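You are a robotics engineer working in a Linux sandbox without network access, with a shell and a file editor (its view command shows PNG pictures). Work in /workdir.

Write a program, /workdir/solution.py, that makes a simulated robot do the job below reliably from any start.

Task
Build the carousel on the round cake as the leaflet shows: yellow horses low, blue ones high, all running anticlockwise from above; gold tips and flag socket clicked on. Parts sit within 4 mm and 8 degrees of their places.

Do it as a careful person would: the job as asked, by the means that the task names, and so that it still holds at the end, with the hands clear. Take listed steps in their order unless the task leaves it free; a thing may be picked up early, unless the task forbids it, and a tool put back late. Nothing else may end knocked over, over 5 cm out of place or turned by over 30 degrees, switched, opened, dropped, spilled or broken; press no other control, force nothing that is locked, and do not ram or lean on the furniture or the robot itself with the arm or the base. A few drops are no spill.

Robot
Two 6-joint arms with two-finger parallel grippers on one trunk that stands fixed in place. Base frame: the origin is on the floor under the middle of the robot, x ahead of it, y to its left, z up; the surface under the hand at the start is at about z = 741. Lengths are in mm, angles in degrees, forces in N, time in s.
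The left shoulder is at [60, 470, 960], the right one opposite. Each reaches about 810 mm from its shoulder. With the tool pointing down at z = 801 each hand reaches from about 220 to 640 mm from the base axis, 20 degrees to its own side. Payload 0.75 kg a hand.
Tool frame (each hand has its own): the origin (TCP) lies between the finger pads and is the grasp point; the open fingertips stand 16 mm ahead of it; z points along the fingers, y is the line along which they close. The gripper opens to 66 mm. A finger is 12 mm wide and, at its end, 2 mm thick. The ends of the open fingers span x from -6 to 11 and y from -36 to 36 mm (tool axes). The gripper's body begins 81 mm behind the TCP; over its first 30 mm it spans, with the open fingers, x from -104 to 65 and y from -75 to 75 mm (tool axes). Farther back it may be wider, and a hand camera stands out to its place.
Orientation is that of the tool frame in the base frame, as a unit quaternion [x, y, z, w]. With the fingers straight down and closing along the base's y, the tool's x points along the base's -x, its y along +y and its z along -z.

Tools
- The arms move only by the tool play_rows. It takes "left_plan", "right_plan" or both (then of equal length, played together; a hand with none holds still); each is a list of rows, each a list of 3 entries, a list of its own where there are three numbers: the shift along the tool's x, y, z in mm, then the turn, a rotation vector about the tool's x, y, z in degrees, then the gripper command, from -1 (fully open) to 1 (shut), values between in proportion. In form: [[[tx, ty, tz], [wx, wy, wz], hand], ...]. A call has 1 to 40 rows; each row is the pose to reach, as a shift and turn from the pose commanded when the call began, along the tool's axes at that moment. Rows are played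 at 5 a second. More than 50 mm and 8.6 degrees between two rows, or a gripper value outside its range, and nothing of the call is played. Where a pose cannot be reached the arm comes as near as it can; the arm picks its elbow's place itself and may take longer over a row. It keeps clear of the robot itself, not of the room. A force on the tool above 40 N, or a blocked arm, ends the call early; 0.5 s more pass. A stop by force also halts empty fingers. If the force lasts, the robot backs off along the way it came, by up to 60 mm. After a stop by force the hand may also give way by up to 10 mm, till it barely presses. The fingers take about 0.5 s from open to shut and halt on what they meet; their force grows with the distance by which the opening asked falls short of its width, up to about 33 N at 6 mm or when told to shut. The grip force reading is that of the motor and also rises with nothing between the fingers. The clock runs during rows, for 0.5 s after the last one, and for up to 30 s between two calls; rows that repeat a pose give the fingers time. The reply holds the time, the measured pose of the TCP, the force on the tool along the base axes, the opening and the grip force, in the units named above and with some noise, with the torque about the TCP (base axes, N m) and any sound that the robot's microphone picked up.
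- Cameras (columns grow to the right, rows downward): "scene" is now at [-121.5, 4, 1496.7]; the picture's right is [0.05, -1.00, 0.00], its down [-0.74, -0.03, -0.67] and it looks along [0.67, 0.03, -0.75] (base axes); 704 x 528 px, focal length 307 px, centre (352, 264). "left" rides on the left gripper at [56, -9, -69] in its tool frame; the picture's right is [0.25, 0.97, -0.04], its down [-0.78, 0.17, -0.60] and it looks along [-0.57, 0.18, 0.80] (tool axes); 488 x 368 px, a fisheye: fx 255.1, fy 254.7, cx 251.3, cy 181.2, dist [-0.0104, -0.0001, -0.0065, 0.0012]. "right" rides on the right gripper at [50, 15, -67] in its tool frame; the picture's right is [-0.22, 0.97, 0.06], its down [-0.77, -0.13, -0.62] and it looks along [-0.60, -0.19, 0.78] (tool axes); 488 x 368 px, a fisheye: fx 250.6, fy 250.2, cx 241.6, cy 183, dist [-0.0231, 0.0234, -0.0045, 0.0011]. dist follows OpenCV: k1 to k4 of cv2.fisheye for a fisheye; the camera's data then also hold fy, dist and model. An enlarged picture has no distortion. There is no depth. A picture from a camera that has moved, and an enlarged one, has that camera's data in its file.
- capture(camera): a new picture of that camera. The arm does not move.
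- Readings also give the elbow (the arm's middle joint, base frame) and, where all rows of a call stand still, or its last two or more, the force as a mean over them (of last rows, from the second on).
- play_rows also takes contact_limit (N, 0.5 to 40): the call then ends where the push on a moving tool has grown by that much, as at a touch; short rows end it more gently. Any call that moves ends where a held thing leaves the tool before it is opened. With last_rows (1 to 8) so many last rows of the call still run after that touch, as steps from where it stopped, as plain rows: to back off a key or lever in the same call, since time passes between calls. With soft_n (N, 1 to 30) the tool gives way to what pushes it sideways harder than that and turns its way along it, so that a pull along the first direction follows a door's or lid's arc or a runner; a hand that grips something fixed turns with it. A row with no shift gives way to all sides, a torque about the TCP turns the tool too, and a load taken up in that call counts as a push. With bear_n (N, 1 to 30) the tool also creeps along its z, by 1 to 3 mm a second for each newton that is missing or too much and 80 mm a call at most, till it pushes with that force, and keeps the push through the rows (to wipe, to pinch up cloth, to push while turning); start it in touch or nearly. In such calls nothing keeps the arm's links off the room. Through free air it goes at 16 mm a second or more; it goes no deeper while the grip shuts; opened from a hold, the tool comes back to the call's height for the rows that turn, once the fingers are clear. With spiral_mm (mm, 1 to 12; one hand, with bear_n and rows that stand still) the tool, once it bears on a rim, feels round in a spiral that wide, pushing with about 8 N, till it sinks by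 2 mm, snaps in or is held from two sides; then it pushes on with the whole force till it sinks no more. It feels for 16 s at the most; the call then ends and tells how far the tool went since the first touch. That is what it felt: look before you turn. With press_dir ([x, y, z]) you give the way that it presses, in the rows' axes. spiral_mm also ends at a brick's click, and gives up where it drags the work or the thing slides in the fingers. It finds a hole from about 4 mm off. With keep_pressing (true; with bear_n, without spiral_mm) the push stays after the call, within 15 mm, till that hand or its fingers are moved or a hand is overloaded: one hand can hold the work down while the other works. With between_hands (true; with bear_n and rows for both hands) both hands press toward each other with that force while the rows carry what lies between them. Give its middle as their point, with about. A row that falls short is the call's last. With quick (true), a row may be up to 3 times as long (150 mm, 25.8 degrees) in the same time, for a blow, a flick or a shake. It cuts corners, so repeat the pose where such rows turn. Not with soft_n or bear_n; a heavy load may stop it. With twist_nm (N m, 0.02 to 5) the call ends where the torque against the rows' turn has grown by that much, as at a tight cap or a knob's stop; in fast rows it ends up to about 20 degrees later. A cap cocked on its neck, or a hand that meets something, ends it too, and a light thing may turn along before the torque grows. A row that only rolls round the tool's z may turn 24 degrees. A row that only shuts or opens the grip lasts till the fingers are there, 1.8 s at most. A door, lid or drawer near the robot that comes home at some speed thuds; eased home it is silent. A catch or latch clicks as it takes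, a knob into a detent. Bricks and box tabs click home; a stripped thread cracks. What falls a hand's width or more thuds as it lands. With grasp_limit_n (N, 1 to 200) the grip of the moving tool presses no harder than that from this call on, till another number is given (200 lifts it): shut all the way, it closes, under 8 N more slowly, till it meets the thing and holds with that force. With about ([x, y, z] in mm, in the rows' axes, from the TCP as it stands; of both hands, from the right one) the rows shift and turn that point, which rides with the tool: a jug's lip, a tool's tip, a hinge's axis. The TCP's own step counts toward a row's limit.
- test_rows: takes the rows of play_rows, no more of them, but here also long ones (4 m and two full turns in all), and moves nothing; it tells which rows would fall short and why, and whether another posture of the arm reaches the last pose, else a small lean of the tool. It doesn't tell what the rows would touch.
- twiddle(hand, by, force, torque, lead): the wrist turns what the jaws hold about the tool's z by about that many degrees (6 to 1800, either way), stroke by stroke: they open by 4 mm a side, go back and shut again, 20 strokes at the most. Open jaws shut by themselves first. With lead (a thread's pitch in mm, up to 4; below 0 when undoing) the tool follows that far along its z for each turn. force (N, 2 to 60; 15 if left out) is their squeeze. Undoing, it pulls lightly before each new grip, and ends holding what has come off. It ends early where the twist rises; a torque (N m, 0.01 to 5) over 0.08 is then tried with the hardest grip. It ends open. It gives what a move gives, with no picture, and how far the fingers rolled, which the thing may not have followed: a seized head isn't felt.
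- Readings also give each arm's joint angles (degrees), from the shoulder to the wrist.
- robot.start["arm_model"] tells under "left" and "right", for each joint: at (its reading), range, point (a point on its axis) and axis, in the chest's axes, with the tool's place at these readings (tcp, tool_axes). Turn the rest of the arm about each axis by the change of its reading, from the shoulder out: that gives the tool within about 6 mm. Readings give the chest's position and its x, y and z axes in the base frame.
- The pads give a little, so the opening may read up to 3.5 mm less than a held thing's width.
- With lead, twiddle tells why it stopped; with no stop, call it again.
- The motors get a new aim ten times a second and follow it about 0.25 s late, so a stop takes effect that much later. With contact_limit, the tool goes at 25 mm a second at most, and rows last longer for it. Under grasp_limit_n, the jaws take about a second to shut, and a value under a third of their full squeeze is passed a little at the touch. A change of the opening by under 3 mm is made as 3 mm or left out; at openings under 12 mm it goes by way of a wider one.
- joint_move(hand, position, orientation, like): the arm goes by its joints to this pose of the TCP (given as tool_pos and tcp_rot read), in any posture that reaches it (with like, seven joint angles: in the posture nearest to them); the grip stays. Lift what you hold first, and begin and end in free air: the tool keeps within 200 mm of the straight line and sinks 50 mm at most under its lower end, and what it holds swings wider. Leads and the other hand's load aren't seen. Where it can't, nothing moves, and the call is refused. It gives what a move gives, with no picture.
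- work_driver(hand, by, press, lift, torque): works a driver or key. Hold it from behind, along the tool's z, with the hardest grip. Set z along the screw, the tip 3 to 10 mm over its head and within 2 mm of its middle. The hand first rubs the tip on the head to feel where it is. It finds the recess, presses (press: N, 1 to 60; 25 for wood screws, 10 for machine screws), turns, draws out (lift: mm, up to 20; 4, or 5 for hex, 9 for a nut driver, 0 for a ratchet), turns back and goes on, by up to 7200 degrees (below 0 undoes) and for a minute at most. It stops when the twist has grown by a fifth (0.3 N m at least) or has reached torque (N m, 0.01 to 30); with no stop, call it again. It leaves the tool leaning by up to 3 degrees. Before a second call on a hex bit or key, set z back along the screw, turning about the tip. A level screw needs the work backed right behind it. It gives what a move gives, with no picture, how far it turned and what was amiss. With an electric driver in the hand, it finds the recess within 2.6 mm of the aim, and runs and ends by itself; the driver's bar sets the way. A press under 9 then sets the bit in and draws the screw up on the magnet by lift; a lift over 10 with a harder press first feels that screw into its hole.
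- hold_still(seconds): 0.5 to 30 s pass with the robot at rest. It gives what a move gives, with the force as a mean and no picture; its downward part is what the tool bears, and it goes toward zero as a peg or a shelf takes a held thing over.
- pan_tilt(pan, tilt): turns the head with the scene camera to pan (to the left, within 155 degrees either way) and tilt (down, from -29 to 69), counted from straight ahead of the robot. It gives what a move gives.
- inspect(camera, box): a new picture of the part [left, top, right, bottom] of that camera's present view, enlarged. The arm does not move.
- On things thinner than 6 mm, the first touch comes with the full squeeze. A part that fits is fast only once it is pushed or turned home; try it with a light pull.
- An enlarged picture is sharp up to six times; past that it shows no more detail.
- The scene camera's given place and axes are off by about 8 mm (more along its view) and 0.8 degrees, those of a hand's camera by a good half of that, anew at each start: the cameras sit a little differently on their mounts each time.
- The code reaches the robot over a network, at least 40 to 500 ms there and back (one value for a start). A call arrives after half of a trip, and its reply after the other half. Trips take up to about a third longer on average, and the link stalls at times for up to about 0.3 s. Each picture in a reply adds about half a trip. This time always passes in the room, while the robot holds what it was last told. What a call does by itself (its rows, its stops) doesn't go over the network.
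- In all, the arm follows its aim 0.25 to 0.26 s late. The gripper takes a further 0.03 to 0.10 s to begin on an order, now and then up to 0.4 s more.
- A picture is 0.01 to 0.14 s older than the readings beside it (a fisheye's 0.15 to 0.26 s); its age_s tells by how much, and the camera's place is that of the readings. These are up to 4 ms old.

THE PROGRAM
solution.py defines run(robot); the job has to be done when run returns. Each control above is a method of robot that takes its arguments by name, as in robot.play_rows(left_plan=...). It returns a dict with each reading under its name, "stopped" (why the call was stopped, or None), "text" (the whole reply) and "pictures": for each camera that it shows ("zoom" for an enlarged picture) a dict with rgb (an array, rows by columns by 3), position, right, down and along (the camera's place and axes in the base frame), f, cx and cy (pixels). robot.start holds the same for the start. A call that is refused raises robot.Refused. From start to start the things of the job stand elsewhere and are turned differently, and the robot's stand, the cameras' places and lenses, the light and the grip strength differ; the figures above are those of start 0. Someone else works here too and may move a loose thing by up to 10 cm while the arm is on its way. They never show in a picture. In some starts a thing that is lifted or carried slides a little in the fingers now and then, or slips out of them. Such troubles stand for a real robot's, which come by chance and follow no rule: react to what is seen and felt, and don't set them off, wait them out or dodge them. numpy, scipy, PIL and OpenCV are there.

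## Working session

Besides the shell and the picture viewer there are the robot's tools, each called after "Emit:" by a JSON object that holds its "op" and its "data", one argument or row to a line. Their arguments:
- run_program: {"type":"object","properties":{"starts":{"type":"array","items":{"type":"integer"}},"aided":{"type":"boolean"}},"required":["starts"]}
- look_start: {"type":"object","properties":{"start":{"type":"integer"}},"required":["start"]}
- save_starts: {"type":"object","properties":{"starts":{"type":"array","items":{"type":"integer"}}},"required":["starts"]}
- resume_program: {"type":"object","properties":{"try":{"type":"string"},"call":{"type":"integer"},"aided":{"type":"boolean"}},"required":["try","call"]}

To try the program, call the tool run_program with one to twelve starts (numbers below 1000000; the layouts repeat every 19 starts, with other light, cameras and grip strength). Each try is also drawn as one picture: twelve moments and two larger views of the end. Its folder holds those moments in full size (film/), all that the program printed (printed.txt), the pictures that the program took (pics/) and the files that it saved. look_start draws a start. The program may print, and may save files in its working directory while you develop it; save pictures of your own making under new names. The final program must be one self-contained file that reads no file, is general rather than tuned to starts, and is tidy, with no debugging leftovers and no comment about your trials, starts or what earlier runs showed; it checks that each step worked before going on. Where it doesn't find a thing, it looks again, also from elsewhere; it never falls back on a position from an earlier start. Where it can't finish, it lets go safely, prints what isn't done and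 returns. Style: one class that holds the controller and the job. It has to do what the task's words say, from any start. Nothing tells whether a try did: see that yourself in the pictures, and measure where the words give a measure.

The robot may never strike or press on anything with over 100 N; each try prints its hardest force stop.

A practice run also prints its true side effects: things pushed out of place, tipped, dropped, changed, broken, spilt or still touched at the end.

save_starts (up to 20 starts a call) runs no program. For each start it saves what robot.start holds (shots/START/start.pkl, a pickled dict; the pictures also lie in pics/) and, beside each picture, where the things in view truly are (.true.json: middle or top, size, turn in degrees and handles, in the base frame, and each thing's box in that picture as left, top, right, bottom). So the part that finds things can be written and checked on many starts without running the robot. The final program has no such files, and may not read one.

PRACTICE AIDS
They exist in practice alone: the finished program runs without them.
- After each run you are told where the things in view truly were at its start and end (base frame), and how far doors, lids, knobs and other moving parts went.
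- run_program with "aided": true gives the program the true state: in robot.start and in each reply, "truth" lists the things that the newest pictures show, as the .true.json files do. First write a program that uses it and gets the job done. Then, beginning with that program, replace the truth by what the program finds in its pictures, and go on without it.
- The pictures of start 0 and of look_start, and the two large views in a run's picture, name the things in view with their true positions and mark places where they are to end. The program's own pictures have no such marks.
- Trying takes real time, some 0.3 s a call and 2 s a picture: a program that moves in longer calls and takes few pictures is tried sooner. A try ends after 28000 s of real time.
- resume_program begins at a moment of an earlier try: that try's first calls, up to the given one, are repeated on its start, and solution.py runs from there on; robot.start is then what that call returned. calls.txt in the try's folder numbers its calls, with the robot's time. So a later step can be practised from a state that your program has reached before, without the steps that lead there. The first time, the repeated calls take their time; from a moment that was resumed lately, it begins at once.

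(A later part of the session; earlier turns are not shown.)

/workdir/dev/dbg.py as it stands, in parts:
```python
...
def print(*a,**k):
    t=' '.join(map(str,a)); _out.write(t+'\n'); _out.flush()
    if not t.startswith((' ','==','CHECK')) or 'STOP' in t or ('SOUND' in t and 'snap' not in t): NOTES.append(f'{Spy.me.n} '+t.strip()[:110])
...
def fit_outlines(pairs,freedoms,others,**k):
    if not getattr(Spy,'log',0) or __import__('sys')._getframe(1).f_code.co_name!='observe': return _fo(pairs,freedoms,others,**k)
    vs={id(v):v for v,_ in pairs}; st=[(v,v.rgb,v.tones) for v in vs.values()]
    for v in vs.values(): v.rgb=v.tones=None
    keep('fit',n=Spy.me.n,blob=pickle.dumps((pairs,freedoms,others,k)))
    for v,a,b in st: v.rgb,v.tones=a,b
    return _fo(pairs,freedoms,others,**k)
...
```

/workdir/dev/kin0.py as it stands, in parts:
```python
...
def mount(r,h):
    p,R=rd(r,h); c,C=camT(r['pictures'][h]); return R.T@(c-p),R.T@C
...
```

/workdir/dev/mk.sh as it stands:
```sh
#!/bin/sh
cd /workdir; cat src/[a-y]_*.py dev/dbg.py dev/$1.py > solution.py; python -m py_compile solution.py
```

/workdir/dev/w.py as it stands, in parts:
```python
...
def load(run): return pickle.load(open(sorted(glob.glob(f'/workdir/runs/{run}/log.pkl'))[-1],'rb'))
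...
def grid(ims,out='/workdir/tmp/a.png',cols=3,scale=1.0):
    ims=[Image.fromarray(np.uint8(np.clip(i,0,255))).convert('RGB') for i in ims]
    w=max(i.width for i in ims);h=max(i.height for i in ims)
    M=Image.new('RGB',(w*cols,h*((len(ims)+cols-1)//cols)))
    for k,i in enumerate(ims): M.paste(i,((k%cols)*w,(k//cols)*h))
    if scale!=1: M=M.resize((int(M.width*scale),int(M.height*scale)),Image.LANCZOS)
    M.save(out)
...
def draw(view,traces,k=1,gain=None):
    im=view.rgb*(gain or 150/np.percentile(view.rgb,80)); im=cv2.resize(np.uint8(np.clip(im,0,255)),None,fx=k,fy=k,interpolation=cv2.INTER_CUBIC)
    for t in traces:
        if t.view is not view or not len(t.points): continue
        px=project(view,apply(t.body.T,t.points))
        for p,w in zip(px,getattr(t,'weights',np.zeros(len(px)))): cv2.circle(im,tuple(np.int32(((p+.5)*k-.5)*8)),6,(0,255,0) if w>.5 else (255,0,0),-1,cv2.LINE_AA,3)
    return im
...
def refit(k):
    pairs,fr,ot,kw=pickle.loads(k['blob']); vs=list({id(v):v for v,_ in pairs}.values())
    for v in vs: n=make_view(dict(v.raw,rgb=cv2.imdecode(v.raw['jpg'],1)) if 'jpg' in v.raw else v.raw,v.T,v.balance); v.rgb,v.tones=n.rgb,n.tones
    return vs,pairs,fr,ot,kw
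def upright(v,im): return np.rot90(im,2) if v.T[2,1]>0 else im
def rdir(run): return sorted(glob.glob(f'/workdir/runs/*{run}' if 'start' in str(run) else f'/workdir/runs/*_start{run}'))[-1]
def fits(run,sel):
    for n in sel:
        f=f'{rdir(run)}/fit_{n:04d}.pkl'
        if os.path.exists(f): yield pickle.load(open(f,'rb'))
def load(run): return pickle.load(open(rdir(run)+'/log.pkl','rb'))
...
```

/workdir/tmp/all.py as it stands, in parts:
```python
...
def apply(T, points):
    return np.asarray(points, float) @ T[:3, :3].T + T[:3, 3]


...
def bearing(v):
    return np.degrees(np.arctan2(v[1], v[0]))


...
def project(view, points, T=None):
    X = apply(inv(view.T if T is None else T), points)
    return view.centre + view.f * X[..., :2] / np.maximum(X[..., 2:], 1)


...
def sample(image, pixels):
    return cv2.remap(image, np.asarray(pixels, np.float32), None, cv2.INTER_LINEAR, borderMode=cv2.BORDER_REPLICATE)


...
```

```bash
cd /workdir/dev; sh mk.sh xa; cat ed.py w.py sf.py pl.py
```

```text
import os; os.chdir('/workdir/src')
import glob
def _f(f): return glob.glob(f+'_*.py')[0] if len(f)==1 else f
def sub(f,a,b,n=1):
    f=_f(f); s=open(f).read(); assert s.count(a)==1 or (n==0 and a in s),(f,a,s.count(a)); open(f,'w').write(s.replace(a,b))
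def between(f,a,b,new):
    f=_f(f); s=open(f).read(); i=s.index(a); j=s.index(b,i+1) if b else len(s); open(f,'w').write(s[:i]+new+s[j:])
import os; os.environ["OMP_NUM_THREADS"]=os.environ["OPENBLAS_NUM_THREADS"]="1"
import sys,glob,pickle,cv2,time
from PIL import Image
_s=''.join(open(f).read() for f in sorted(glob.glob('/workdir/src/[a-y]_*.py'))); open('/workdir/tmp/all.py','w').write(_s); exec(compile(_s,'/workdir/tmp/all.py','exec'))
if os.path.exists('/workdir/tmp/a.png') and not os.environ.get('KEEP'):
    try: os.remove('/workdir/tmp/a.png')
    except OSError: pass
np.set_printoptions(precision=2,suppress=True,linewidth=200)
def load(run): return pickle.load(open(sorted(glob.glob(f'/workdir/runs/{run}/log.pkl'))[-1],'rb'))
def old(s): return load(('009' if s<29 else '010')+f'_start{s}')
def pic(r): return list(r['pictures'].values())[0]
def thing(r,name): return [t for t in r['truth'] if name in t['name']]
def grid(ims,out='/workdir/tmp/a.png',cols=3,scale=1.0):
    ims=[Image.fromarray(np.uint8(np.clip(i,0,255))).convert('RGB') for i in ims]
    w=max(i.width for i in ims);h=max(i.height for i in ims)
    M=Image.new('RGB',(w*cols,h*((len(ims)+cols-1)//cols)))
    for k,i in enumerate(ims): M.paste(i,((k%cols)*w,(k//cols)*h))
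    if scale!=1: M=M.resize((int(M.width*scale),int(M.height*scale)),Image.LANCZOS)
    M.save(out)
def qread(r,h):
    q=np.delete(r[h+'_joint angles'],2)*JOINT_SIGN[h]
    T=pose(Rotation.from_quat(r[h+'_tcp_rot']).as_matrix(),r[h+'_tool_pos'])
    W=np.array([1/.3]*3+[1/.07]*3); J=jacobian(h,q)*W[:,None]
    return q+np.linalg.solve(J.T@J+np.eye(6)/.035**2,J.T@(W*difference(T,tool_pose(h,q))))
def draw(view,traces,k=1,gain=None):
    im=view.rgb*(gain or 150/np.percentile(view.rgb,80)); im=cv2.resize(np.uint8(np.clip(im,0,255)),None,fx=k,fy=k,interpolation=cv2.INTER_CUBIC)
    for t in traces:
        if t.view is not view or not len(t.points): continue
        px=project(view,apply(t.body.T,t.points))
        for p,w in zip(px,getattr(t,'weights',np.zeros(len(px)))): cv2.circle(im,tuple(np.int32(((p+.5)*k-.5)*8)),6,(0,255,0) if w>.5 else (255,0,0),-1,cv2.LINE_AA,3)
    return im
def sdist(view,T,pieces,px,Tc=None):
    ds=[]
    for p in pieces:
        c=project(view,apply(T,p.points),Tc); l=cv2.convexHull(c.astype(np.float32),returnPoints=False)[:,0]
        n=unit((c[np.roll(l,-1)]-c[l])[:,::-1]*[1,-1]); ds.append((px@n.T-np.sum(n*c[l],1)).max(1))
    return np.min(ds,0)
def edge_px(t):
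    px=project(t.view,apply(t.body.T,t.points)); return (px-misfit_of(t)[:,None]*t.normals)[t.weights>.5]
def plot(series,w=1400,h=170,tick=.5):
    im=np.full((h,w,3),255,np.uint8); lo=min(np.min(s) for s in series); hi=max(np.max(s) for s in series)+1e-6
    Y=lambda v:h-5-(np.array(v)-lo)/(hi-lo)*(h-10)
    for g in np.arange(np.ceil(lo/tick)*tick,hi,tick): im[int(Y(g))]=215; cv2.putText(im,f'{g:.1f}',(0,int(Y(g))),0,.35,(0,0,0))
    for s,c in zip(series,[(0,0,0),(0,0,255),(255,90,90),(0,160,0)]):
        P=np.int32(np.c_[np.linspace(30,w-5,len(s)),Y(s)]); cv2.polylines(im,[P],False,c,1,cv2.LINE_AA)
        for p in P: cv2.circle(im,tuple(p),2,c,-1)
    im[-1]=0; return im
def rect(v,T,xs,zs,k,facing=True,y=0,tick=5,gain=None):
    if facing:
        e=apply(inv(T),v.T[:3,3]); T=T@turn('z',bearing(e)+90)
    X,Z=np.meshgrid(np.arange(xs[0],xs[1],1/k),np.arange(zs[1],zs[0],-1/k))
    im=sample(v.rgb,project(v,apply(T,np.dstack([X,0*X+y,Z])))); im=np.uint8(np.clip(im*(gain or 170/np.percentile(im,85)),0,255)); o=im.copy()
    for g in range(-200,200,tick):
        u=int(round((g-xs[0])*k)); w=int(round((zs[1]-g)*k))
        if 0<=u<im.shape[1]: o[::3,u]=(0,255,255); cv2.putText(o,str(g),(u+1,10),0,.35,(0,0,255))
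        if 0<=w<im.shape[0]: o[w,::3]=(0,255,255); cv2.putText(o,str(g),(0,w-1),0,.35,(0,0,255))
    return o
def refit(k):
    pairs,fr,ot,kw=pickle.loads(k['blob']); vs=list({id(v):v for v,_ in pairs}.values())
    for v in vs: n=make_view(dict(v.raw,rgb=cv2.imdecode(v.raw['jpg'],1)) if 'jpg' in v.raw else v.raw,v.T,v.balance); v.rgb,v.tones=n.rgb,n.tones
    return vs,pairs,fr,ot,kw
def upright(v,im): return np.rot90(im,2) if v.T[2,1]>0 else im
def rdir(run): return sorted(glob.glob(f'/workdir/runs/*{run}' if 'start' in str(run) else f'/workdir/runs/*_start{run}'))[-1]
def fits(run,sel):
    for n in sel:
        f=f'{rdir(run)}/fit_{n:04d}.pkl'
        if os.path.exists(f): yield pickle.load(open(f,'rb'))
def load(run): return pickle.load(open(rdir(run)+'/log.pkl','rb'))
def state(run,n):
    c=Carousel.__new__(Carousel); c.__dict__.update(pickle.load(open(f'{rdir(run)}/state_{n}.pkl','rb'))); return c
# show fits: sf.py run from to [scale]
from w import *
ims=[]; sel=eval(sys.argv[2])
for k in fits(sys.argv[1],sel):
    if 1:
        vs,pairs,fr,ot,kw=refit(k); tr=fit_outlines(pairs,fr,ot,**kw)[0]; print(k['n'],[(getattr(t.body,'kind','?'),t.count,round(float(t.quality),2)) for t in tr])
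        for v in vs:
            im=np.ascontiguousarray(upright(v,draw(v,tr))); im=cv2.resize(im,(488,488*im.shape[0]//im.shape[1])); cv2.putText(im,str(k['n']),(5,20),0,.7,(255,0,255),2); ims.append(im)
grid(ims,cols=int(sys.argv[4]) if len(sys.argv)>4 else 4,scale=float(sys.argv[3]) if len(sys.argv)>3 else .6)
from w import *
L=load(sys.argv[1]); a,b=int(sys.argv[2]),int(sys.argv[3])
for t,k in L:
    if t=='play' and a<=k['n']<=b: print(k['n'],k['h'][0],k['by'],tool_pose(k['h'],k['q'])[:3,3].round(1),(k['q']-k['cmd'][-1]-sag(k['h'],k['q'])).round(1),k['w'],k['F'], *( [k['q'].round()] if len(sys.argv)>4 else []))
```

Emit:
{"op": "run_program", "data": {
  "starts": [38,39,40,41],
  "aided": true
}}

```text
start 38: the program ran to its end; ended at 350 s after 187 calls; force stops 0; side effects: none; picture: runs/027_start38/film.png
truly, at the start (base frame, mm): round mint cake middle [489.0, 93.0, 779.0], turned 83.0 degrees; striped column middle [442.0, -189.0, 836.0], turned 117.0 degrees; carousel pole middle [512.0, 506.0, 818.0], turned -80.0 degrees; short spacer middle [466.0, 427.0, 772.0], turned -29.0 degrees; sugar horse middle [395.0, 431.0, 788.0], turned 153.0 degrees; carousel pole middle [523.0, 446.0, 818.0], turned -80.0 degrees; tall spacer middle [466.0, 486.0, 782.0], turned 106.0 degrees; sugar horse middle [318.0, 433.0, 788.0], turned 75.0 degrees; carousel pole middle [533.0, 390.0, 818.0], turned -80.0 degrees; short spacer middle [442.0, 383.0, 772.0], turned 142.0 degrees; sugar horse middle [337.0, 332.0, 788.0], turned -50.0 degrees; carousel pole middle [537.0, 337.0, 818.0], turned -80.0 degrees; tall spacer middle [456.0, 323.0, 782.0], turned 118.0 degrees; sugar horse middle [395.0, 324.0, 788.0], turned -50.0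 degrees; carousel canopy middle [571.0, -260.0, 786.0], turned 77.0 degrees; sugar flag middle [457.0, -354.0, 773.0], turned -85.0 degrees
truly, at the end (base frame, mm): round mint cake middle [489.0, 93.0, 779.0], turned 83.0 degrees; striped column middle [489.0, 92.0, 869.0], turned 170.0 degrees; carousel pole middle [512.0, 506.0, 818.0], turned -80.0 degrees; short spacer middle [466.0, 427.0, 772.0], turned -29.0 degrees; sugar horse middle [395.0, 431.0, 788.0], turned 153.0 degrees; carousel pole middle [523.0, 446.0, 818.0], turned -80.0 degrees; tall spacer middle [466.0, 486.0, 782.0], turned 106.0 degrees; sugar horse middle [318.0, 433.0, 788.0], turned 75.0 degrees; carousel pole middle [533.0, 390.0, 818.0], turned -80.0 degrees; short spacer middle [442.0, 383.0, 772.0], turned 142.0 degrees; sugar horse middle [337.0, 332.0, 788.0], turned -50.0 degrees; carousel pole middle [537.0, 337.0, 818.0], turned -80.0 degrees; tall spacer middle [456.0, 323.0, 782.0], turned 118.0 degrees; sugar horse middle [395.0, 324.0, 788.0], turned -50.0 degrees; carousel canopy middle [571.0, -260.0, 786.0], turned 77.0 degrees; sugar flag middle [457.0, -354.0, 773.0], turned -85.0 degrees
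8 notes

start 39: the program ran to its end; ended at 1900 s after 1155 calls; force stops 0; side effects: none; picture: runs/027_start39/film.png
truly, at the start (base frame, mm): round mint cake middle [458.0, -51.0, 769.0], turned 99.0 degrees; striped column middle [467.0, -253.0, 826.0], turned 116.0 degrees; carousel pole middle [646.0, 242.0, 807.0], turned -115.0 degrees; short spacer middle [559.0, 239.0, 762.0], turned 2.0 degrees; sugar horse middle [456.0, 303.0, 778.0], turned -118.0 degrees; carousel pole middle [618.0, 191.0, 807.0], turned -153.0 degrees; tall spacer middle [567.0, 289.0, 772.0], turned 26.0 degrees; sugar horse middle [378.0, 189.0, 778.0], turned 97.0 degrees; carousel pole middle [597.0, 134.0, 807.0], turned -132.0 degrees; short spacer middle [515.0, 144.0, 762.0], turned -107.0 degrees; sugar horse middle [512.0, 290.0, 778.0], turned -62.0 degrees; carousel pole middle [570.0, 89.0, 807.0], turned -115.0 degrees; tall spacer middle [520.0, 107.0, 772.0], turned -135.0 degrees; sugar horse middle [439.0, 187.0, 778.0], turned -135.0 degrees; carousel canopy middle [548.0, -368.0, 776.0], turned -67.0 degrees; sugar flag middle [401.0, -403.0, 763.0], turned -111.0 degrees
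truly, at the end (base frame, mm): round mint cake middle [458.0, -52.0, 769.0], turned 99.0 degrees; striped column middle [458.0, -52.0, 858.0], turned 43.0 degrees; carousel pole middle [409.0, -15.0, 839.0], turned -114.0 degrees; short spacer middle [408.0, -15.0, 808.0], turned -104.0 degrees; sugar horse middle [409.0, -15.0, 837.0], turned -126.0 degrees; carousel pole middle [494.0, -2.0, 839.0], turned -160.0 degrees; tall spacer middle [494.0, -2.0, 818.0], turned 19.0 degrees; sugar horse middle [421.0, -101.0, 856.0], turned -37.0 degrees; carousel pole middle [421.0, -101.0, 839.0], turned 177.0 degrees; short spacer middle [507.0, -88.0, 808.0], turned -26.0 degrees; sugar horse middle [507.0, -89.0, 837.0], turned 52.0 degrees; carousel pole middle [507.0, -88.0, 839.0], turned -73.0 degrees; tall spacer middle [421.0, -102.0, 818.0], turned -142.0 degrees; sugar horse middle [495.0, -3.0, 856.0], turned 144.0 degrees; carousel canopy middle [458.0, -51.0, 913.0], turned 9.0 degrees; sugar flag middle [454.0, -51.0, 977.0], turned -171.0 degrees
32 notes

start 40: the program ran to its end; ended at 222 s after 114 calls; force stops 0; side effects: none; picture: runs/027_start40/film.png
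truly, at the start (base frame, mm): round mint cake middle [391.0, 51.0, 781.0], turned -75.0 degrees; striped column middle [375.0, -213.0, 838.0], turned -177.0 degrees; carousel pole middle [464.0, 460.0, 820.0], turned -76.0 degrees; short spacer middle [390.0, 371.0, 773.0], turned 17.0 degrees; sugar horse middle [349.0, 395.0, 789.0], turned -142.0 degrees; carousel pole middle [478.0, 404.0, 820.0], turned -76.0 degrees; tall spacer middle [382.0, 436.0, 783.0], turned -58.0 degrees; sugar horse middle [259.0, 380.0, 789.0], turned -152.0 degrees; carousel pole middle [493.0, 348.0, 820.0], turned -76.0 degrees; short spacer middle [423.0, 308.0, 773.0], turned 148.0 degrees; sugar horse middle [290.0, 289.0, 789.0], turned 130.0 degrees; carousel pole middle [507.0, 292.0, 820.0], turned -72.0 degrees; tall spacer middle [444.0, 283.0, 783.0], turned 100.0 degrees; sugar horse middle [357.0, 285.0, 789.0], turned 166.0 degrees; carousel canopy middle [490.0, -250.0, 788.0], turned -102.0 degrees; sugar flag middle [405.0, -377.0, 774.0], turned -83.0 degrees
truly, at the end (base frame, mm): round mint cake middle [391.0, 51.0, 781.0], turned -75.0 degrees; striped column middle [376.0, -212.0, 838.0], turned -177.0 degrees; carousel pole middle [464.0, 460.0, 820.0], turned -76.0 degrees; short spacer middle [390.0, 371.0, 773.0], turned 17.0 degrees; sugar horse middle [349.0, 395.0, 789.0], turned -142.0 degrees; carousel pole middle [478.0, 404.0, 820.0], turned -76.0 degrees; tall spacer middle [382.0, 436.0, 783.0], turned -58.0 degrees; sugar horse middle [259.0, 380.0, 789.0], turned -152.0 degrees; carousel pole middle [493.0, 348.0, 820.0], turned -76.0 degrees; short spacer middle [423.0, 308.0, 773.0], turned 148.0 degrees; sugar horse middle [290.0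, 289.0, 789.0], turned 130.0 degrees; carousel pole middle [507.0, 292.0, 820.0], turned -72.0 degrees; tall spacer middle [444.0, 283.0, 783.0], turned 100.0 degrees; sugar horse middle [357.0, 285.0, 789.0], turned 166.0 degrees; carousel canopy middle [490.0, -250.0, 788.0], turned -102.0 degrees; sugar flag middle [405.0, -377.0, 774.0], turned -83.0 degrees
8 notes

start 41: the program ran to its end; ended at 1886 s after 1197 calls; force stops 0; side effects: none; picture: runs/027_start41/film.png
truly, at the start (base frame, mm): round mint cake middle [437.0, 11.0, 784.0], turned -3.0 degrees; striped column middle [370.0, -214.0, 844.0], turned -46.0 degrees; carousel pole middle [672.0, 326.0, 824.0], turned -115.0 degrees; short spacer middle [587.0, 299.0, 776.0], turned 50.0 degrees; sugar horse middle [462.0, 373.0, 793.0], turned -103.0 degrees; carousel pole middle [645.0, 268.0, 824.0], turned -116.0 degrees; tall spacer middle [619.0, 350.0, 786.0], turned 10.0 degrees; sugar horse middle [519.0, 385.0, 793.0], turned -147.0 degrees; carousel pole middle [618.0, 219.0, 824.0], turned -147.0 degrees; short spacer middle [530.0, 265.0, 776.0], turned -104.0 degrees; sugar horse middle [473.0, 276.0, 793.0], turned -146.0 degrees; carousel pole middle [590.0, 166.0, 824.0], turned -115.0 degrees; tall spacer middle [521.0, 178.0, 786.0], turned 6.0 degrees; sugar horse middle [411.0, 258.0, 793.0], turned -43.0 degrees; carousel canopy middle [469.0, -315.0, 791.0], turned 147.0 degrees; sugar flag middle [345.0, -386.0, 777.0], turned -83.0 degrees
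truly, at the end (base frame, mm): round mint cake middle [436.0, 11.0, 784.0], turned -3.0 degrees; striped column middle [437.0, 11.0, 878.0], turned 53.0 degrees; carousel pole middle [393.0, 60.0, 858.0], turned -82.0 degrees; short spacer middle [485.0, 54.0, 825.0], turned -22.0 degrees; sugar horse middle [485.0, 54.0, 856.0], turned 134.0 degrees; carousel pole middle [389.0, -32.0, 858.0], turned -105.0 degrees; tall spacer middle [480.0, -38.0, 835.0], turned 23.0 degrees; sugar horse middle [343.0, -141.0, 758.0], turned -9.0 degrees; carousel pole middle [480.0, -37.0, 858.0], turned 166.0 degrees; short spacer middle [388.0, -32.0, 825.0], turned -177.0 degrees; sugar horse middle [388.0, -32.0, 856.0], turned -48.0 degrees; carousel pole middle [486.0, 54.0, 858.0], turned -129.0 degrees; tall spacer middle [393.0, 60.0, 835.0], turned 5.0 degrees; sugar horse middle [298.0, -84.0, 767.0], turned -39.0 degrees; carousel canopy middle [437.0, 11.0, 936.0], turned -93.0 degrees; sugar flag middle [436.0, 15.0, 1004.0], turned 87.0 degrees
15 notes
```

```bash
cd /workdir/runs; for s in 38 39 40 41; do echo "--- $s"; cat 027_start$s/notes.txt; grep JUDGE 027_start$s/debug.txt; done
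```

```text
--- 38
138 pole: the pole is not where it was seen; trying again
145 pole: the pole is not where it was seen; trying again
152 pole: the pole is not where it was seen; trying again
159 pole: the pole is not where it was seen; trying again
166 pole: the pole is not where it was seen; trying again
173 pole: the pole is not where it was seen; trying again
173 GAVE UP the pole could not be fitted
187 DONE 1 349.6
 JUDGE colu r1 a-38 z90 t0
--- 39
131 pole: the left arm found no free way; trying again
356 SOUND 356 heard: thud
528 yellow horse: the right arm found no free way; trying again
757 tip: the tip is not where it was seen; trying again
769 tip: the tip is not where it was seen; trying again
782 tip: the tip is not where it was seen; trying again
794 tip: the tip is not where it was seen; trying again
807 tip: the tip is not where it was seen; trying again
820 tip: the tip is not where it was seen; trying again
820 GAVE UP the tip could not be fitted
833 tip: the tip is not where it was seen; trying again
846 tip: the tip is not where it was seen; trying again
859 tip: the tip is not where it was seen; trying again
871 tip: the tip is not where it was seen; trying again
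884 tip: the tip is not where it was seen; trying again
896 tip: the tip is not where it was seen; trying again
896 GAVE UP the tip could not be fitted
908 tip: the tip is not where it was seen; trying again
921 tip: the tip is not where it was seen; trying again
934 tip: the tip is not where it was seen; trying again
947 tip: the tip is not where it was seen; trying again
960 tip: the tip is not where it was seen; trying again
973 tip: the tip is not where it was seen; trying again
973 GAVE UP the tip could not be fitted
986 tip: the tip is not where it was seen; trying again
999 tip: the tip is not where it was seen; trying again
1012 tip: the tip is not where it was seen; trying again
1025 tip: the tip is not where it was seen; trying again
1038 tip: the tip is not where it was seen; trying again
1050 tip: the tip is not where it was seen; trying again
1050 GAVE UP the tip could not be fitted
1155 DONE 16 1899.5
 JUDGE colu r0 a36 z89 t0 | pole r61 a-1 z70 t0 | spac r62 a-1 z39 t0 | hors r61 a-1 z68 t0 y0 | pole r62 a0 z70 t0 | spac r62 a0 z49 t0 | hors r61 a-1 z87 t0 y-1 | pole r61 a-1 z70 t0 | spac r61 a-0 z39 t0 | hors r61 a-1 z68 t0 y-2 | pole r61 a-0 z70 t0 | spac r62 a-1 z49 t0 | hors r61 a-1 z87 t0 y0 | cano r1 a36 z144 t0 y0 | flag r4 a22 z208 t4 y0
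--- 40
77 column: the column is not where it was seen; trying again
84 column: the column is not where it was seen; trying again
91 column: the column is not where it was seen; trying again
98 column: the column is not where it was seen; trying again
105 column: the column is not where it was seen; trying again
112 column: the column is not where it was seen; trying again
112 GAVE UP the column could not be fitted
114 ValueError: need at least one array to concatenate
--- 41
637 blue horse: the blue horse is not where it was seen; trying again
665 blue horse: no blue horse was found; trying again
668 blue horse: no blue horse was found; trying again
671 blue horse: no blue horse was found; trying again
671 GAVE UP the blue horse could not be fitted
674 blue horse: no blue horse was found; trying again
677 blue horse: no blue horse was found; trying again
680 blue horse: no blue horse was found; trying again
683 blue horse: no blue horse was found; trying again
686 blue horse: no blue horse was found; trying again
689 blue horse: no blue horse was found; trying again
689 GAVE UP the blue horse could not be fitted
832 tip: the tip is not where it was seen; trying again
990 tip: the tip could not be made out over its place; trying again
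1197 DONE 18 1885.8
 JUDGE colu r1 a-42 z94 t0 | pole r65 a-1 z74 t0 | spac r65 a-1 z41 t0 | hors r65 a-1 z72 t0 y2 | pole r64 a0 z74 t1 | spac r66 a-0 z51 t0 | pole r65 a1 z74 t1 | spac r64 a-0 z41 t0 | hors r64 a-0 z72 t0 y0 | pole r66 a-1 z74 t1 | spac r65 a-1 z51 t0 | cano r1 a-42 z152 t0 y0 | flag r4 a-42 z220 t4 y0
```

View /workdir/runs/027_start39/film.png

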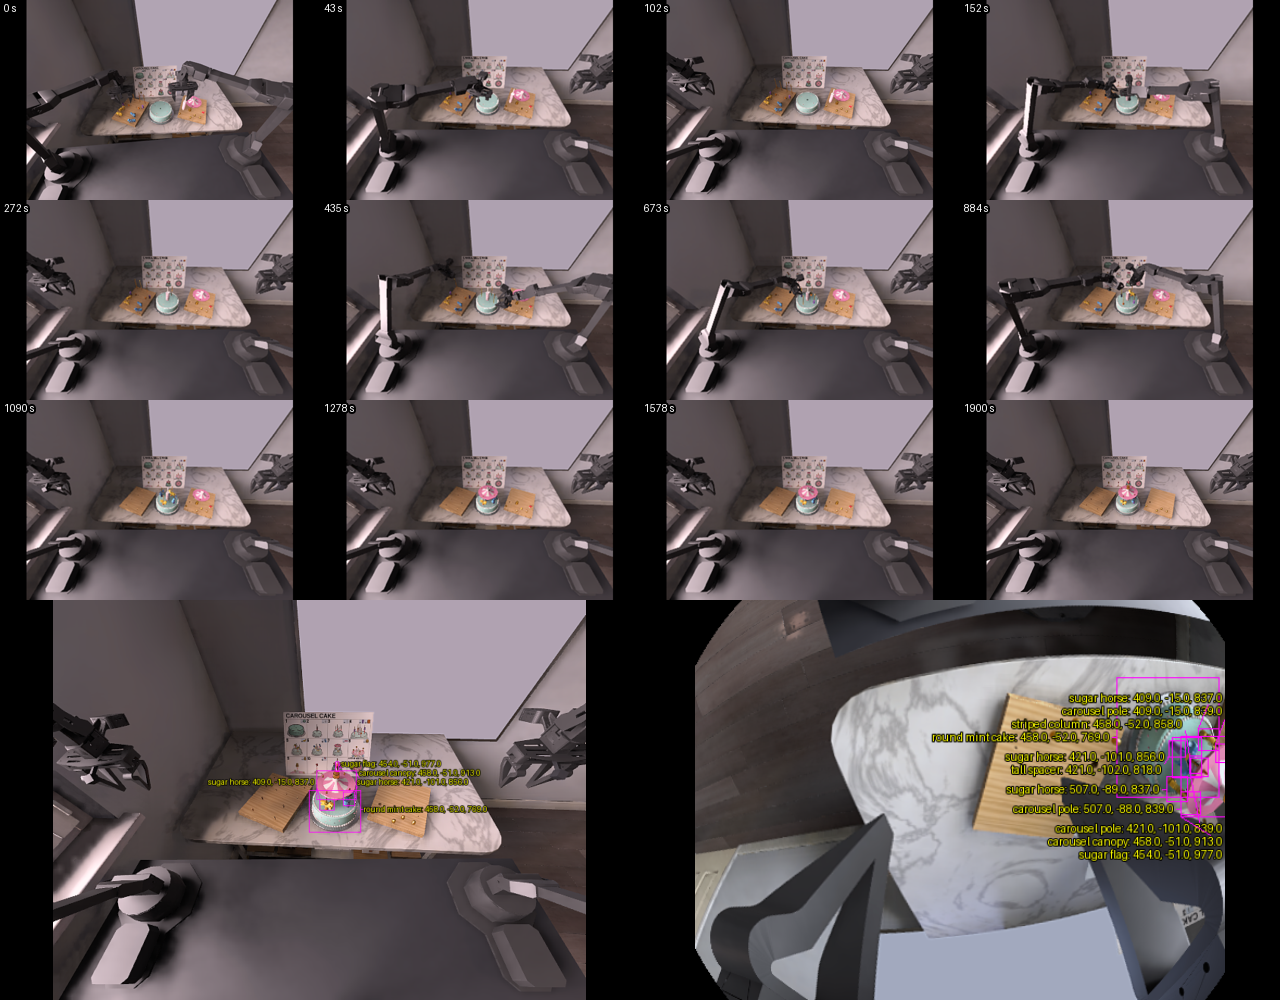

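```bash
cd /workdir/dev; cat > sm.py <<'E'
# several runs: sm.py scale cols run:calls ...
from w import *
ims=[]
for a in sys.argv[3:]:
    run,sel=a.split(':')
    for k in fits(run,eval('['+sel+']')):
        vs,pairs,fr,ot,kw=refit(k); tr=fit_outlines(pairs,fr,ot,**kw)[0]; print(run,k['n'],[(getattr(t.body,'kind','?'),t.count,round(float(t.quality),2)) for t in tr])
        for v in vs:
            im=np.ascontiguousarray(upright(v,draw(v,tr))); im=cv2.resize(im,(488,488*im.shape[0]//im.shape[1])); cv2.putText(im,f"{run} {k['n']}",(5,20),0,.7,(255,0,255),2); ims.append(im)
grid(ims,cols=int(sys.argv[2]),scale=float(sys.argv[1]))
E
python sm.py .8 3 38:138 40:77 39:757,769 41:637,832
```

```text
38 138 [('pole', 0, 0.0)]
40 77 [('column', 0, 0.0)]
39 757 [('tip', 77, 0.4)]
39 769 [('tip', 77, 0.47)]
41 637 [('blue horse', 231, 0.46)]
41 832 [('tip', 85, 0.0)]
```

View /workdir/tmp/a.png

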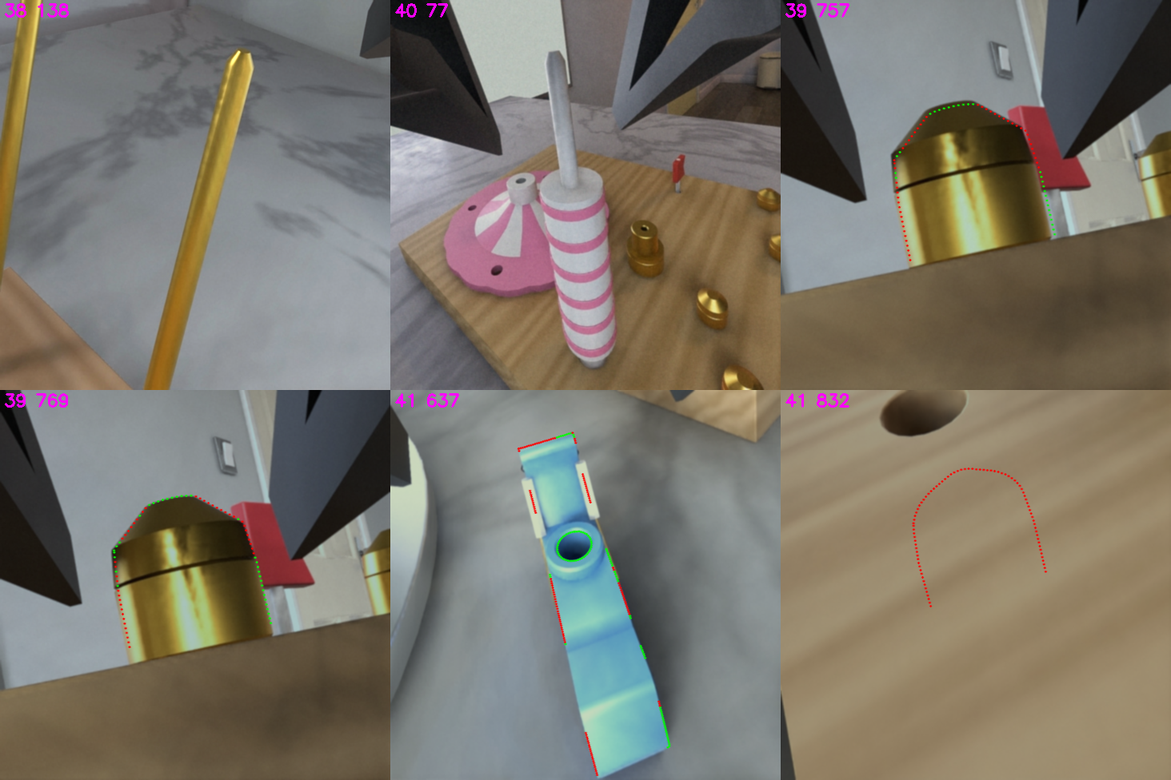

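```bash
cd /workdir/dev; cat > q1.py <<'E'
from w import *
for s in (38,39,40,41):
    f=sorted(glob.glob(rdir(s)+'/state_*.pkl'))[0]; c=pickle.load(open(f,'rb'))
    print(s,[(a.mount[:3,3].round(1), apply(inv(a.mount),a.palm[-1].points)[:,2].max().round(1)) for a in c['arms']],{k:v.round(2) for k,v in c['balance'].items()},round(c['scale'],3))
for run,n in ((39,757),(41,637)):
    for k in fits(run,[n]):
        vs,pairs,fr,ot,kw=refit(k); t=fit_outlines(pairs,fr,ot,**kw)[0][0]; v=vs[0]
        px=project(v,apply(t.body.T,t.points))
        for i in range(0,len(px),len(px)//9):
            l=px[i]+np.array([-12,-6,-3,-1,1,3,6])[:,None]*t.normals[i]; T=sample(v.tones,l[None])[0]
            print(run,i,round(t.weights[i],1),' '.join('%d/%.2f/%d'%(bearing(x),norm(x[:2]),np.exp(x[2])) for x in T))
E
python q1.py; grep -v '^CHECK' ../runs/027_start41/debug.txt | cut -c1-150 | awk 'NR<=75'
```

```text
38 [(array([ 48.7, -14.1, -72.9]), np.float64(-0.6)), (array([ 39.7,  21.2, -61.4]), np.float64(-14.6))] {'scene': array([0.9 , 1.  , 1.03]), 'right': array([0.91, 1.  , 1.  ]), 'left': array([0.9 , 1.  , 1.02])} 0.999
39 [(array([ 44.1,  -7. , -53.7]), np.float64(-20.4)), (array([ 52.3,   9.1, -60.8]), np.float64(-9.8))] {'scene': array([0.86, 1.  , 1.01]), 'right': array([0.86, 1.  , 1.  ]), 'left': array([0.87, 1.  , 1.01])} 0.98
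40 [(array([ 52.5,  -3.1, -65.4]), np.float64(-6.6)), (array([ 54.3,  15.2, -75.2]), np.float64(4.4))] {'scene': array([1.05, 1.  , 0.96]), 'right': array([1.09, 1.  , 0.95]), 'left': array([1.02, 1.  , 0.98])} 1.008
41 [(array([ 43.1, -12.7, -65.6]), np.float64(-10.0)), (array([ 48.8,   3.4, -61.7]), np.float64(-10.8))] {'scene': array([0.92, 1.  , 0.91]), 'right': array([0.95, 1.  , 0.87]), 'left': array([0.98, 1.  , 0.86])} 1.046
39 0 0.0 -79/0.54/138 -76/0.41/123 -73/0.39/92 -70/0.44/64 -63/0.39/48 -42/0.10/72 151/0.07/186
39 8 0.4 -76/0.75/55 -75/0.68/63 -75/0.62/68 -75/0.57/71 -73/0.49/77 -73/0.36/86 -91/0.06/132
39 16 1.0 -76/0.89/53 -75/0.84/54 -76/0.87/52 -76/0.85/53 -76/0.85/53 -72/0.69/54 -144/0.04/153
39 24 0.0 -73/0.76/53 -73/0.64/56 -72/0.52/59 -66/0.34/65 -78/0.09/104 175/0.05/173 163/0.04/181
39 32 0.0 -78/1.03/29 -74/0.75/27 -58/0.61/26 -14/0.77/31 4/0.86/69 8/0.73/130 8/0.67/150
39 40 0.0 -74/0.73/66 -55/0.48/80 -7/0.81/91 3/1.07/90 5/1.11/93 5/1.10/93 5/1.10/93
39 48 1.0 -72/0.76/79 -66/0.41/117 -126/0.04/179 150/0.06/189 139/0.08/193 141/0.08/195 158/0.04/179
39 56 0.0 -97/0.40/203 -104/0.30/213 -87/0.29/201 -79/0.30/189 -74/0.28/180 -74/0.15/183 165/0.06/198
39 64 0.0 -101/0.38/209 -113/0.26/221 -100/0.26/211 -87/0.27/202 -79/0.26/191 -79/0.14/189 164/0.05/198
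39 72 0.3 -82/0.53/175 -88/0.35/199 -81/0.31/187 -76/0.30/163 -74/0.30/133 -73/0.22/118 167/0.05/192
41 0 1.0 166/0.55/179 153/0.61/153 147/0.52/127 154/0.27/139 -96/0.18/133 -80/0.17/102 162/0.06/95
41 25 0.0 176/0.48/193 174/0.50/190 173/0.50/189 167/0.45/165 151/0.40/84 120/0.15/66 132/0.08/69
41 50 0.0 179/0.44/198 179/0.44/198 179/0.45/197 176/0.38/195 164/0.21/165 141/0.10/151 145/0.08/151
41 75 0.0 167/0.50/183 -164/0.18/216 -111/0.15/242 -111/0.15/243 -111/0.15/243 -111/0.15/243 -113/0.12/225
41 100 0.0 -144/0.23/232 -173/0.40/206 -179/0.26/206 176/0.10/195 -171/0.04/188 -161/0.03/187 -151/0.04/186
41 125 0.0 -172/0.42/206 -174/0.43/205 -173/0.43/205 -179/0.34/194 174/0.15/171 -169/0.05/166 -147/0.05/167
41 150 1.0 161/0.54/176 159/0.55/174 157/0.55/172 153/0.48/157 145/0.30/107 145/0.09/100 158/0.06/110
41 175 0.0 -159/0.36/221 -156/0.34/224 -156/0.34/224 -159/0.32/220 175/0.23/174 141/0.15/150 139/0.12/152
41 200 1.0 149/0.77/65 148/0.79/53 149/0.88/52 154/0.71/93 163/0.50/172 167/0.53/182 168/0.53/182
41 225 1.0 147/0.75/90 148/0.71/117 149/0.72/124 154/0.67/138 167/0.50/180 172/0.49/189 162/0.59/171
== 92 column right cost 1.5 tilt 38 at [ 369. -214.  751.] cpu 0.5
 took 103 26.6 [ 0.2  0.1 -1.2  0.2  2.5  0.1]
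  j 108 [ 1.   6.7 16.1] [-0.8 -2. ] [0.8 0.4 0.7 0.  0.6 0.7]
  j 112 [3.4 1.8 9.1] [-0.3  0.1] [0.9 0.7 0.8 0.  0.6 0.8]
  j 116 [ 1.7 -0.1  9. ] [-0.3  0.6] [0.9 0.7 0.8 0.  0.6 0.7]
  j 123 [ 0.1 -0.2 -6.3] [-0.2  0.3] [0.9 0.9 1.  0.  0.  0. ]
  j 127 [ 0.5 -0.2 -7.8] [0. 0.] [0.9 0.8 0.9 0.  0.  0. ]
  end 133 [ 0.3 -0.3 -1.1  0.1 -0.3  0. ] [0.8 1. ] ([436.0, 11.0, 878.0], 0, 58.0, [783.0, 972.0])
== 142 pole left cost 1.8 tilt 50 at [618. 213. 751.] cpu 3.3
 took 155 4.6 [-0.4  0.2  0.6 -0.2 -0.6  0.1]
  j 161 [ 3.5 -1.7 25.7] [-0.9  0.7] [0.9 0.8 1.  0.  1.  0. ]
  j 165 [0.5 0.4 2.2] [ 0.1 -0. ] [1.  1.  1.  0.  0.9 0. ]
  j 169 [ 0.1 -0.2 -6.5] [0.1 0.1] [0.9 1.  1.  0.  0.9 0. ]
  end 175 [ 0.2  0.   0.5 -0.4 -0.4 -0. ] [1.  0.7] ([479.0, -37.0, 858.0], 1, 171.0, [783.0, 933.0])
== 184 pole left cost 1.6 tilt 38 at [645. 267. 751.] cpu 2.5
 took 196 4.9 [ 0.5  0.2  0.4  0.5  0.1 -0.5]
  j 201 [-1.5 -3.8 15.5] [0.4 0.2] [0.4 0.9 0.9 0.  1.  1. ]
  j 205 [ 0.6 -0.7  4.4] [-0.2  0.2] [0.4 1.  0.9 0.  1.  1. ]
  j 209 [0.7 0.2 4.3] [-0.2  0. ] [0.4 1.  0.9 0.  1.  1. ]
  j 213 [ 1.3 -0.9  4.9] [-0.3  0.3] [0.4 1.  0.9 0.  1.  1. ]
  j 217 [-0.7  0.7  3.7] [ 0.1 -0.1] [0.4 1.  0.9 0.  1.  1. ]
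  j 221 [-0.3 -0.2  3.9] [-0.  -0.1] [0.4 1.  0.9 0.  1.  1. ]
  j 225 [ 0.2  0.  -6.3] [-0.1 -0.2] [0.4 1.  0.8 0.  0.9 1. ]
  end 231 [ 0.  -0.1  1.4 -0.2 -0.   0. ] [0.9 1. ] ([388.0, -32.0, 858.0], 0, -108.0, [783.0, 933.0])
== 240 pole left cost 1.6 tilt 44 at [593. 160. 751.] cpu 1.6
 took 251 4.9 [ 1.   0.4 -0.8 -0.4 -2.1  0.4]
  j 256 [-1.8  0.9 16.6] [ 0.3 -0.3] [0.6 1.  1.  0.  1.  1. ]
  j 260 [ 0.3 -0.9  3.9] [-0.   0.2] [0.6 1.  1.  0.  1.  1. ]
  j 264 [-2.3  1.3  2.9] [ 0.4 -0.3] [0.6 1.  1.  0.  1.  1. ]
  j 268 [-0.9  0.8  3.3] [ 0.3 -0.2] [0.5 1.  1.  0.  1.  1. ]
  j 272 [0.6 0.4 3. ] [ 0.1 -0.1] [0.6 1.  1.  0.  1.  1. ]
  j 276 [-0.6  0.1 -7.7] [0.6 0.1] [0.6 1.  1.  0.  0.9 1. ]
  end 282 [-0.2 -0.   0.3  0.   0.3  0. ] [1.  0.7] ([485.0, 54.0, 858.0], 1, -131.0, [783.0, 933.0])
== 291 pole left cost 1.6 tilt 44 at [670. 321. 751.] cpu 0.8
 took 305 4.9 [-0.2 -0.2  0.6 -0.3 -0.7  0.1]
  j 310 [-2.5 -1.9 13.8] [2.3 0.3] [0.7 0.9 1.  0.  0.9 1. ]
  j 314 [ 0.9 -0.2  3.1] [ 0.2 -0.2] [0.6 0.9 0.8 0.  0.8 1. ]
  j 318 [0.9 1.9 1.6] [-0.2 -0.6] [0.6 0.9 0.8 0.  0.8 1. ]
  j 322 [0.9 1.4 2.8] [-0.2 -0.1] [0.7 0.9 0.9 0.  0.8 1. ]
  j 326 [-1.4  1.7  2.6] [ 0.2 -0.4] [0.7 1.  0.9 0.  0.8 1. ]
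  j 330 [0.9 0.9 3.4] [ 0.1 -0.1] [0.7 0.9 1.  0.  0.8 1. ]
  j 334 [0.9 0.2 3.5] [ 0. -0.] [0.7 1.  0.9 0.  0.8 1. ]
  j 338 [ 0.1 -0.1 -6.7] [-0.1 -0.1] [0.6 1.  0.8 0.  0.7 1. ]
  end 344 [-0.  -0.1  1.1 -0.2 -0.1  0. ] [0.9 1. ] ([393.0, 60.0, 858.0], 0, -89.0, [783.0, 933.0])
== 351 tall spacer left cost 1.8 tilt 44 at [621. 346. 771.] cpu 1.1
 took 363 16.0 [ 0.5  0.4  1.8 -0.3  0.9 -0.6]
  j 367 [-4.5 -1.3 18.1] [-0.7  1. ] [0.8 0.9 1.  0.7]
  j 370 [ 0.1 -1.   5.5] [0.2 0.8] [0.8 0.9 1.  0.7]
  j 373 [ 0.7 -1.6  5.3] [-0.2  0.6] [0.8 0.9 1.  0.7]
  j 376 [0.3 0.2 5.4] [-0.1 -0. ] [0.7 0.9 1.  0.7]
  j 379 [ 0.4 -0.9 -5.9] [-0.1  0.2] [0.8 0.9 1.  1. ]
  end 383 [ 0.1  0.4 -0.  -0.1  0.2  0. ] [0.9 0.8] ([480.0, -38.0, 835.0], 0, 24.0, [818.0, 852.0])
== 390 short spacer left cost 2.4 tilt 38 at [532. 262. 771.] cpu 1.2
 took 404 15.8 [ 1.  -0.1 -0.9  0.7  0.9 -0.6]
  j 408 [ 0.4 -0.5 14.2] [-0.6 -0.1] [0.5 0.8 0.9 0.9]
  j 411 [-0.8 -0.3  7.3] [-0.6 -0.6] [0.5 0.9 0.8 0.9]
  j 414 [-0.2 -0.4  4.8] [ 0.3 -0.3] [0.5 1.  0.8 0.9]
  j 417 [ 0.7  0.  -6.2] [-0.2  0.5] [0.5 1.  1.  0.9]
  end 426 [ 0.1 -0.3  0.1  0.1  0.6 -0. ] [0.5 0. ] ([388.0, -33.0, 825.0], 0, -178.0, [818.0, 832.0])
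== 434 short spacer left cost 2.8 tilt 32 at [589. 296. 771.] cpu 0.4
 took 446 16.0 [ 0.3 -0.1 -0.5  0.3  0.6 -0.3]
  j 450 [ 0.5  0.4 15.8] [ 0.6 -0.4] [0.8 0.6 1.  0.9]
  j 453 [-0.6 -1.9  2.5] [0.3 0.8] [0.8 0.6 1.  0.9]
  j 456 [-0.4 -0.4  3.8] [ 0.2 -0.1] [0.8 0.6 1.  0.9]
  j 459 [-0.7  0.1 -8.4] [-0.   0.4] [0.7 0.7 1.  1. ]
  end 468 [-0.  -0.4 -0.3 -2.6 -0.1 -0. ] [1. 0.] ([484.0, 55.0, 825.0], 0, -27.0, [818.0, 832.0])
== 475 tall spacer left cost 1.7 tilt 32 at [522. 176. 771.] cpu 0.6
 took 488 15.8 [ 0.5  0.   0.   0.4  0.7 -0.8]
  j 492 [ 0.2 -0.3 14.2] [-0.2  0.7] [1.  1.  0.9 0.8]
  j 495 [1.  1.5 2.3] [-0.2 -0.9] [1.  0.9 0.9 0.9]
  j 498 [-0.1  0.1  3.8] [-0.   0.2] [1.  0.9 0.9 0.9]
  j 501 [-0.5 -0.1 -7.4] [ 0.4 -0. ] [1.  0.9 0.9 1. ]
  end 510 [-0.1 -0.4  0.4  0.6 -0.2  0. ] [0.6 0.7] ([393.0, 59.0, 835.0], 0, 5.0, [818.0, 852.0])
== 517 yellow horse left cost 2.3 tilt 25 at [475. 273. 771.] cpu 0.6
 took 528 12.6 [-0.2 -0.  -1.1  0.3  0.9  0.7]
```

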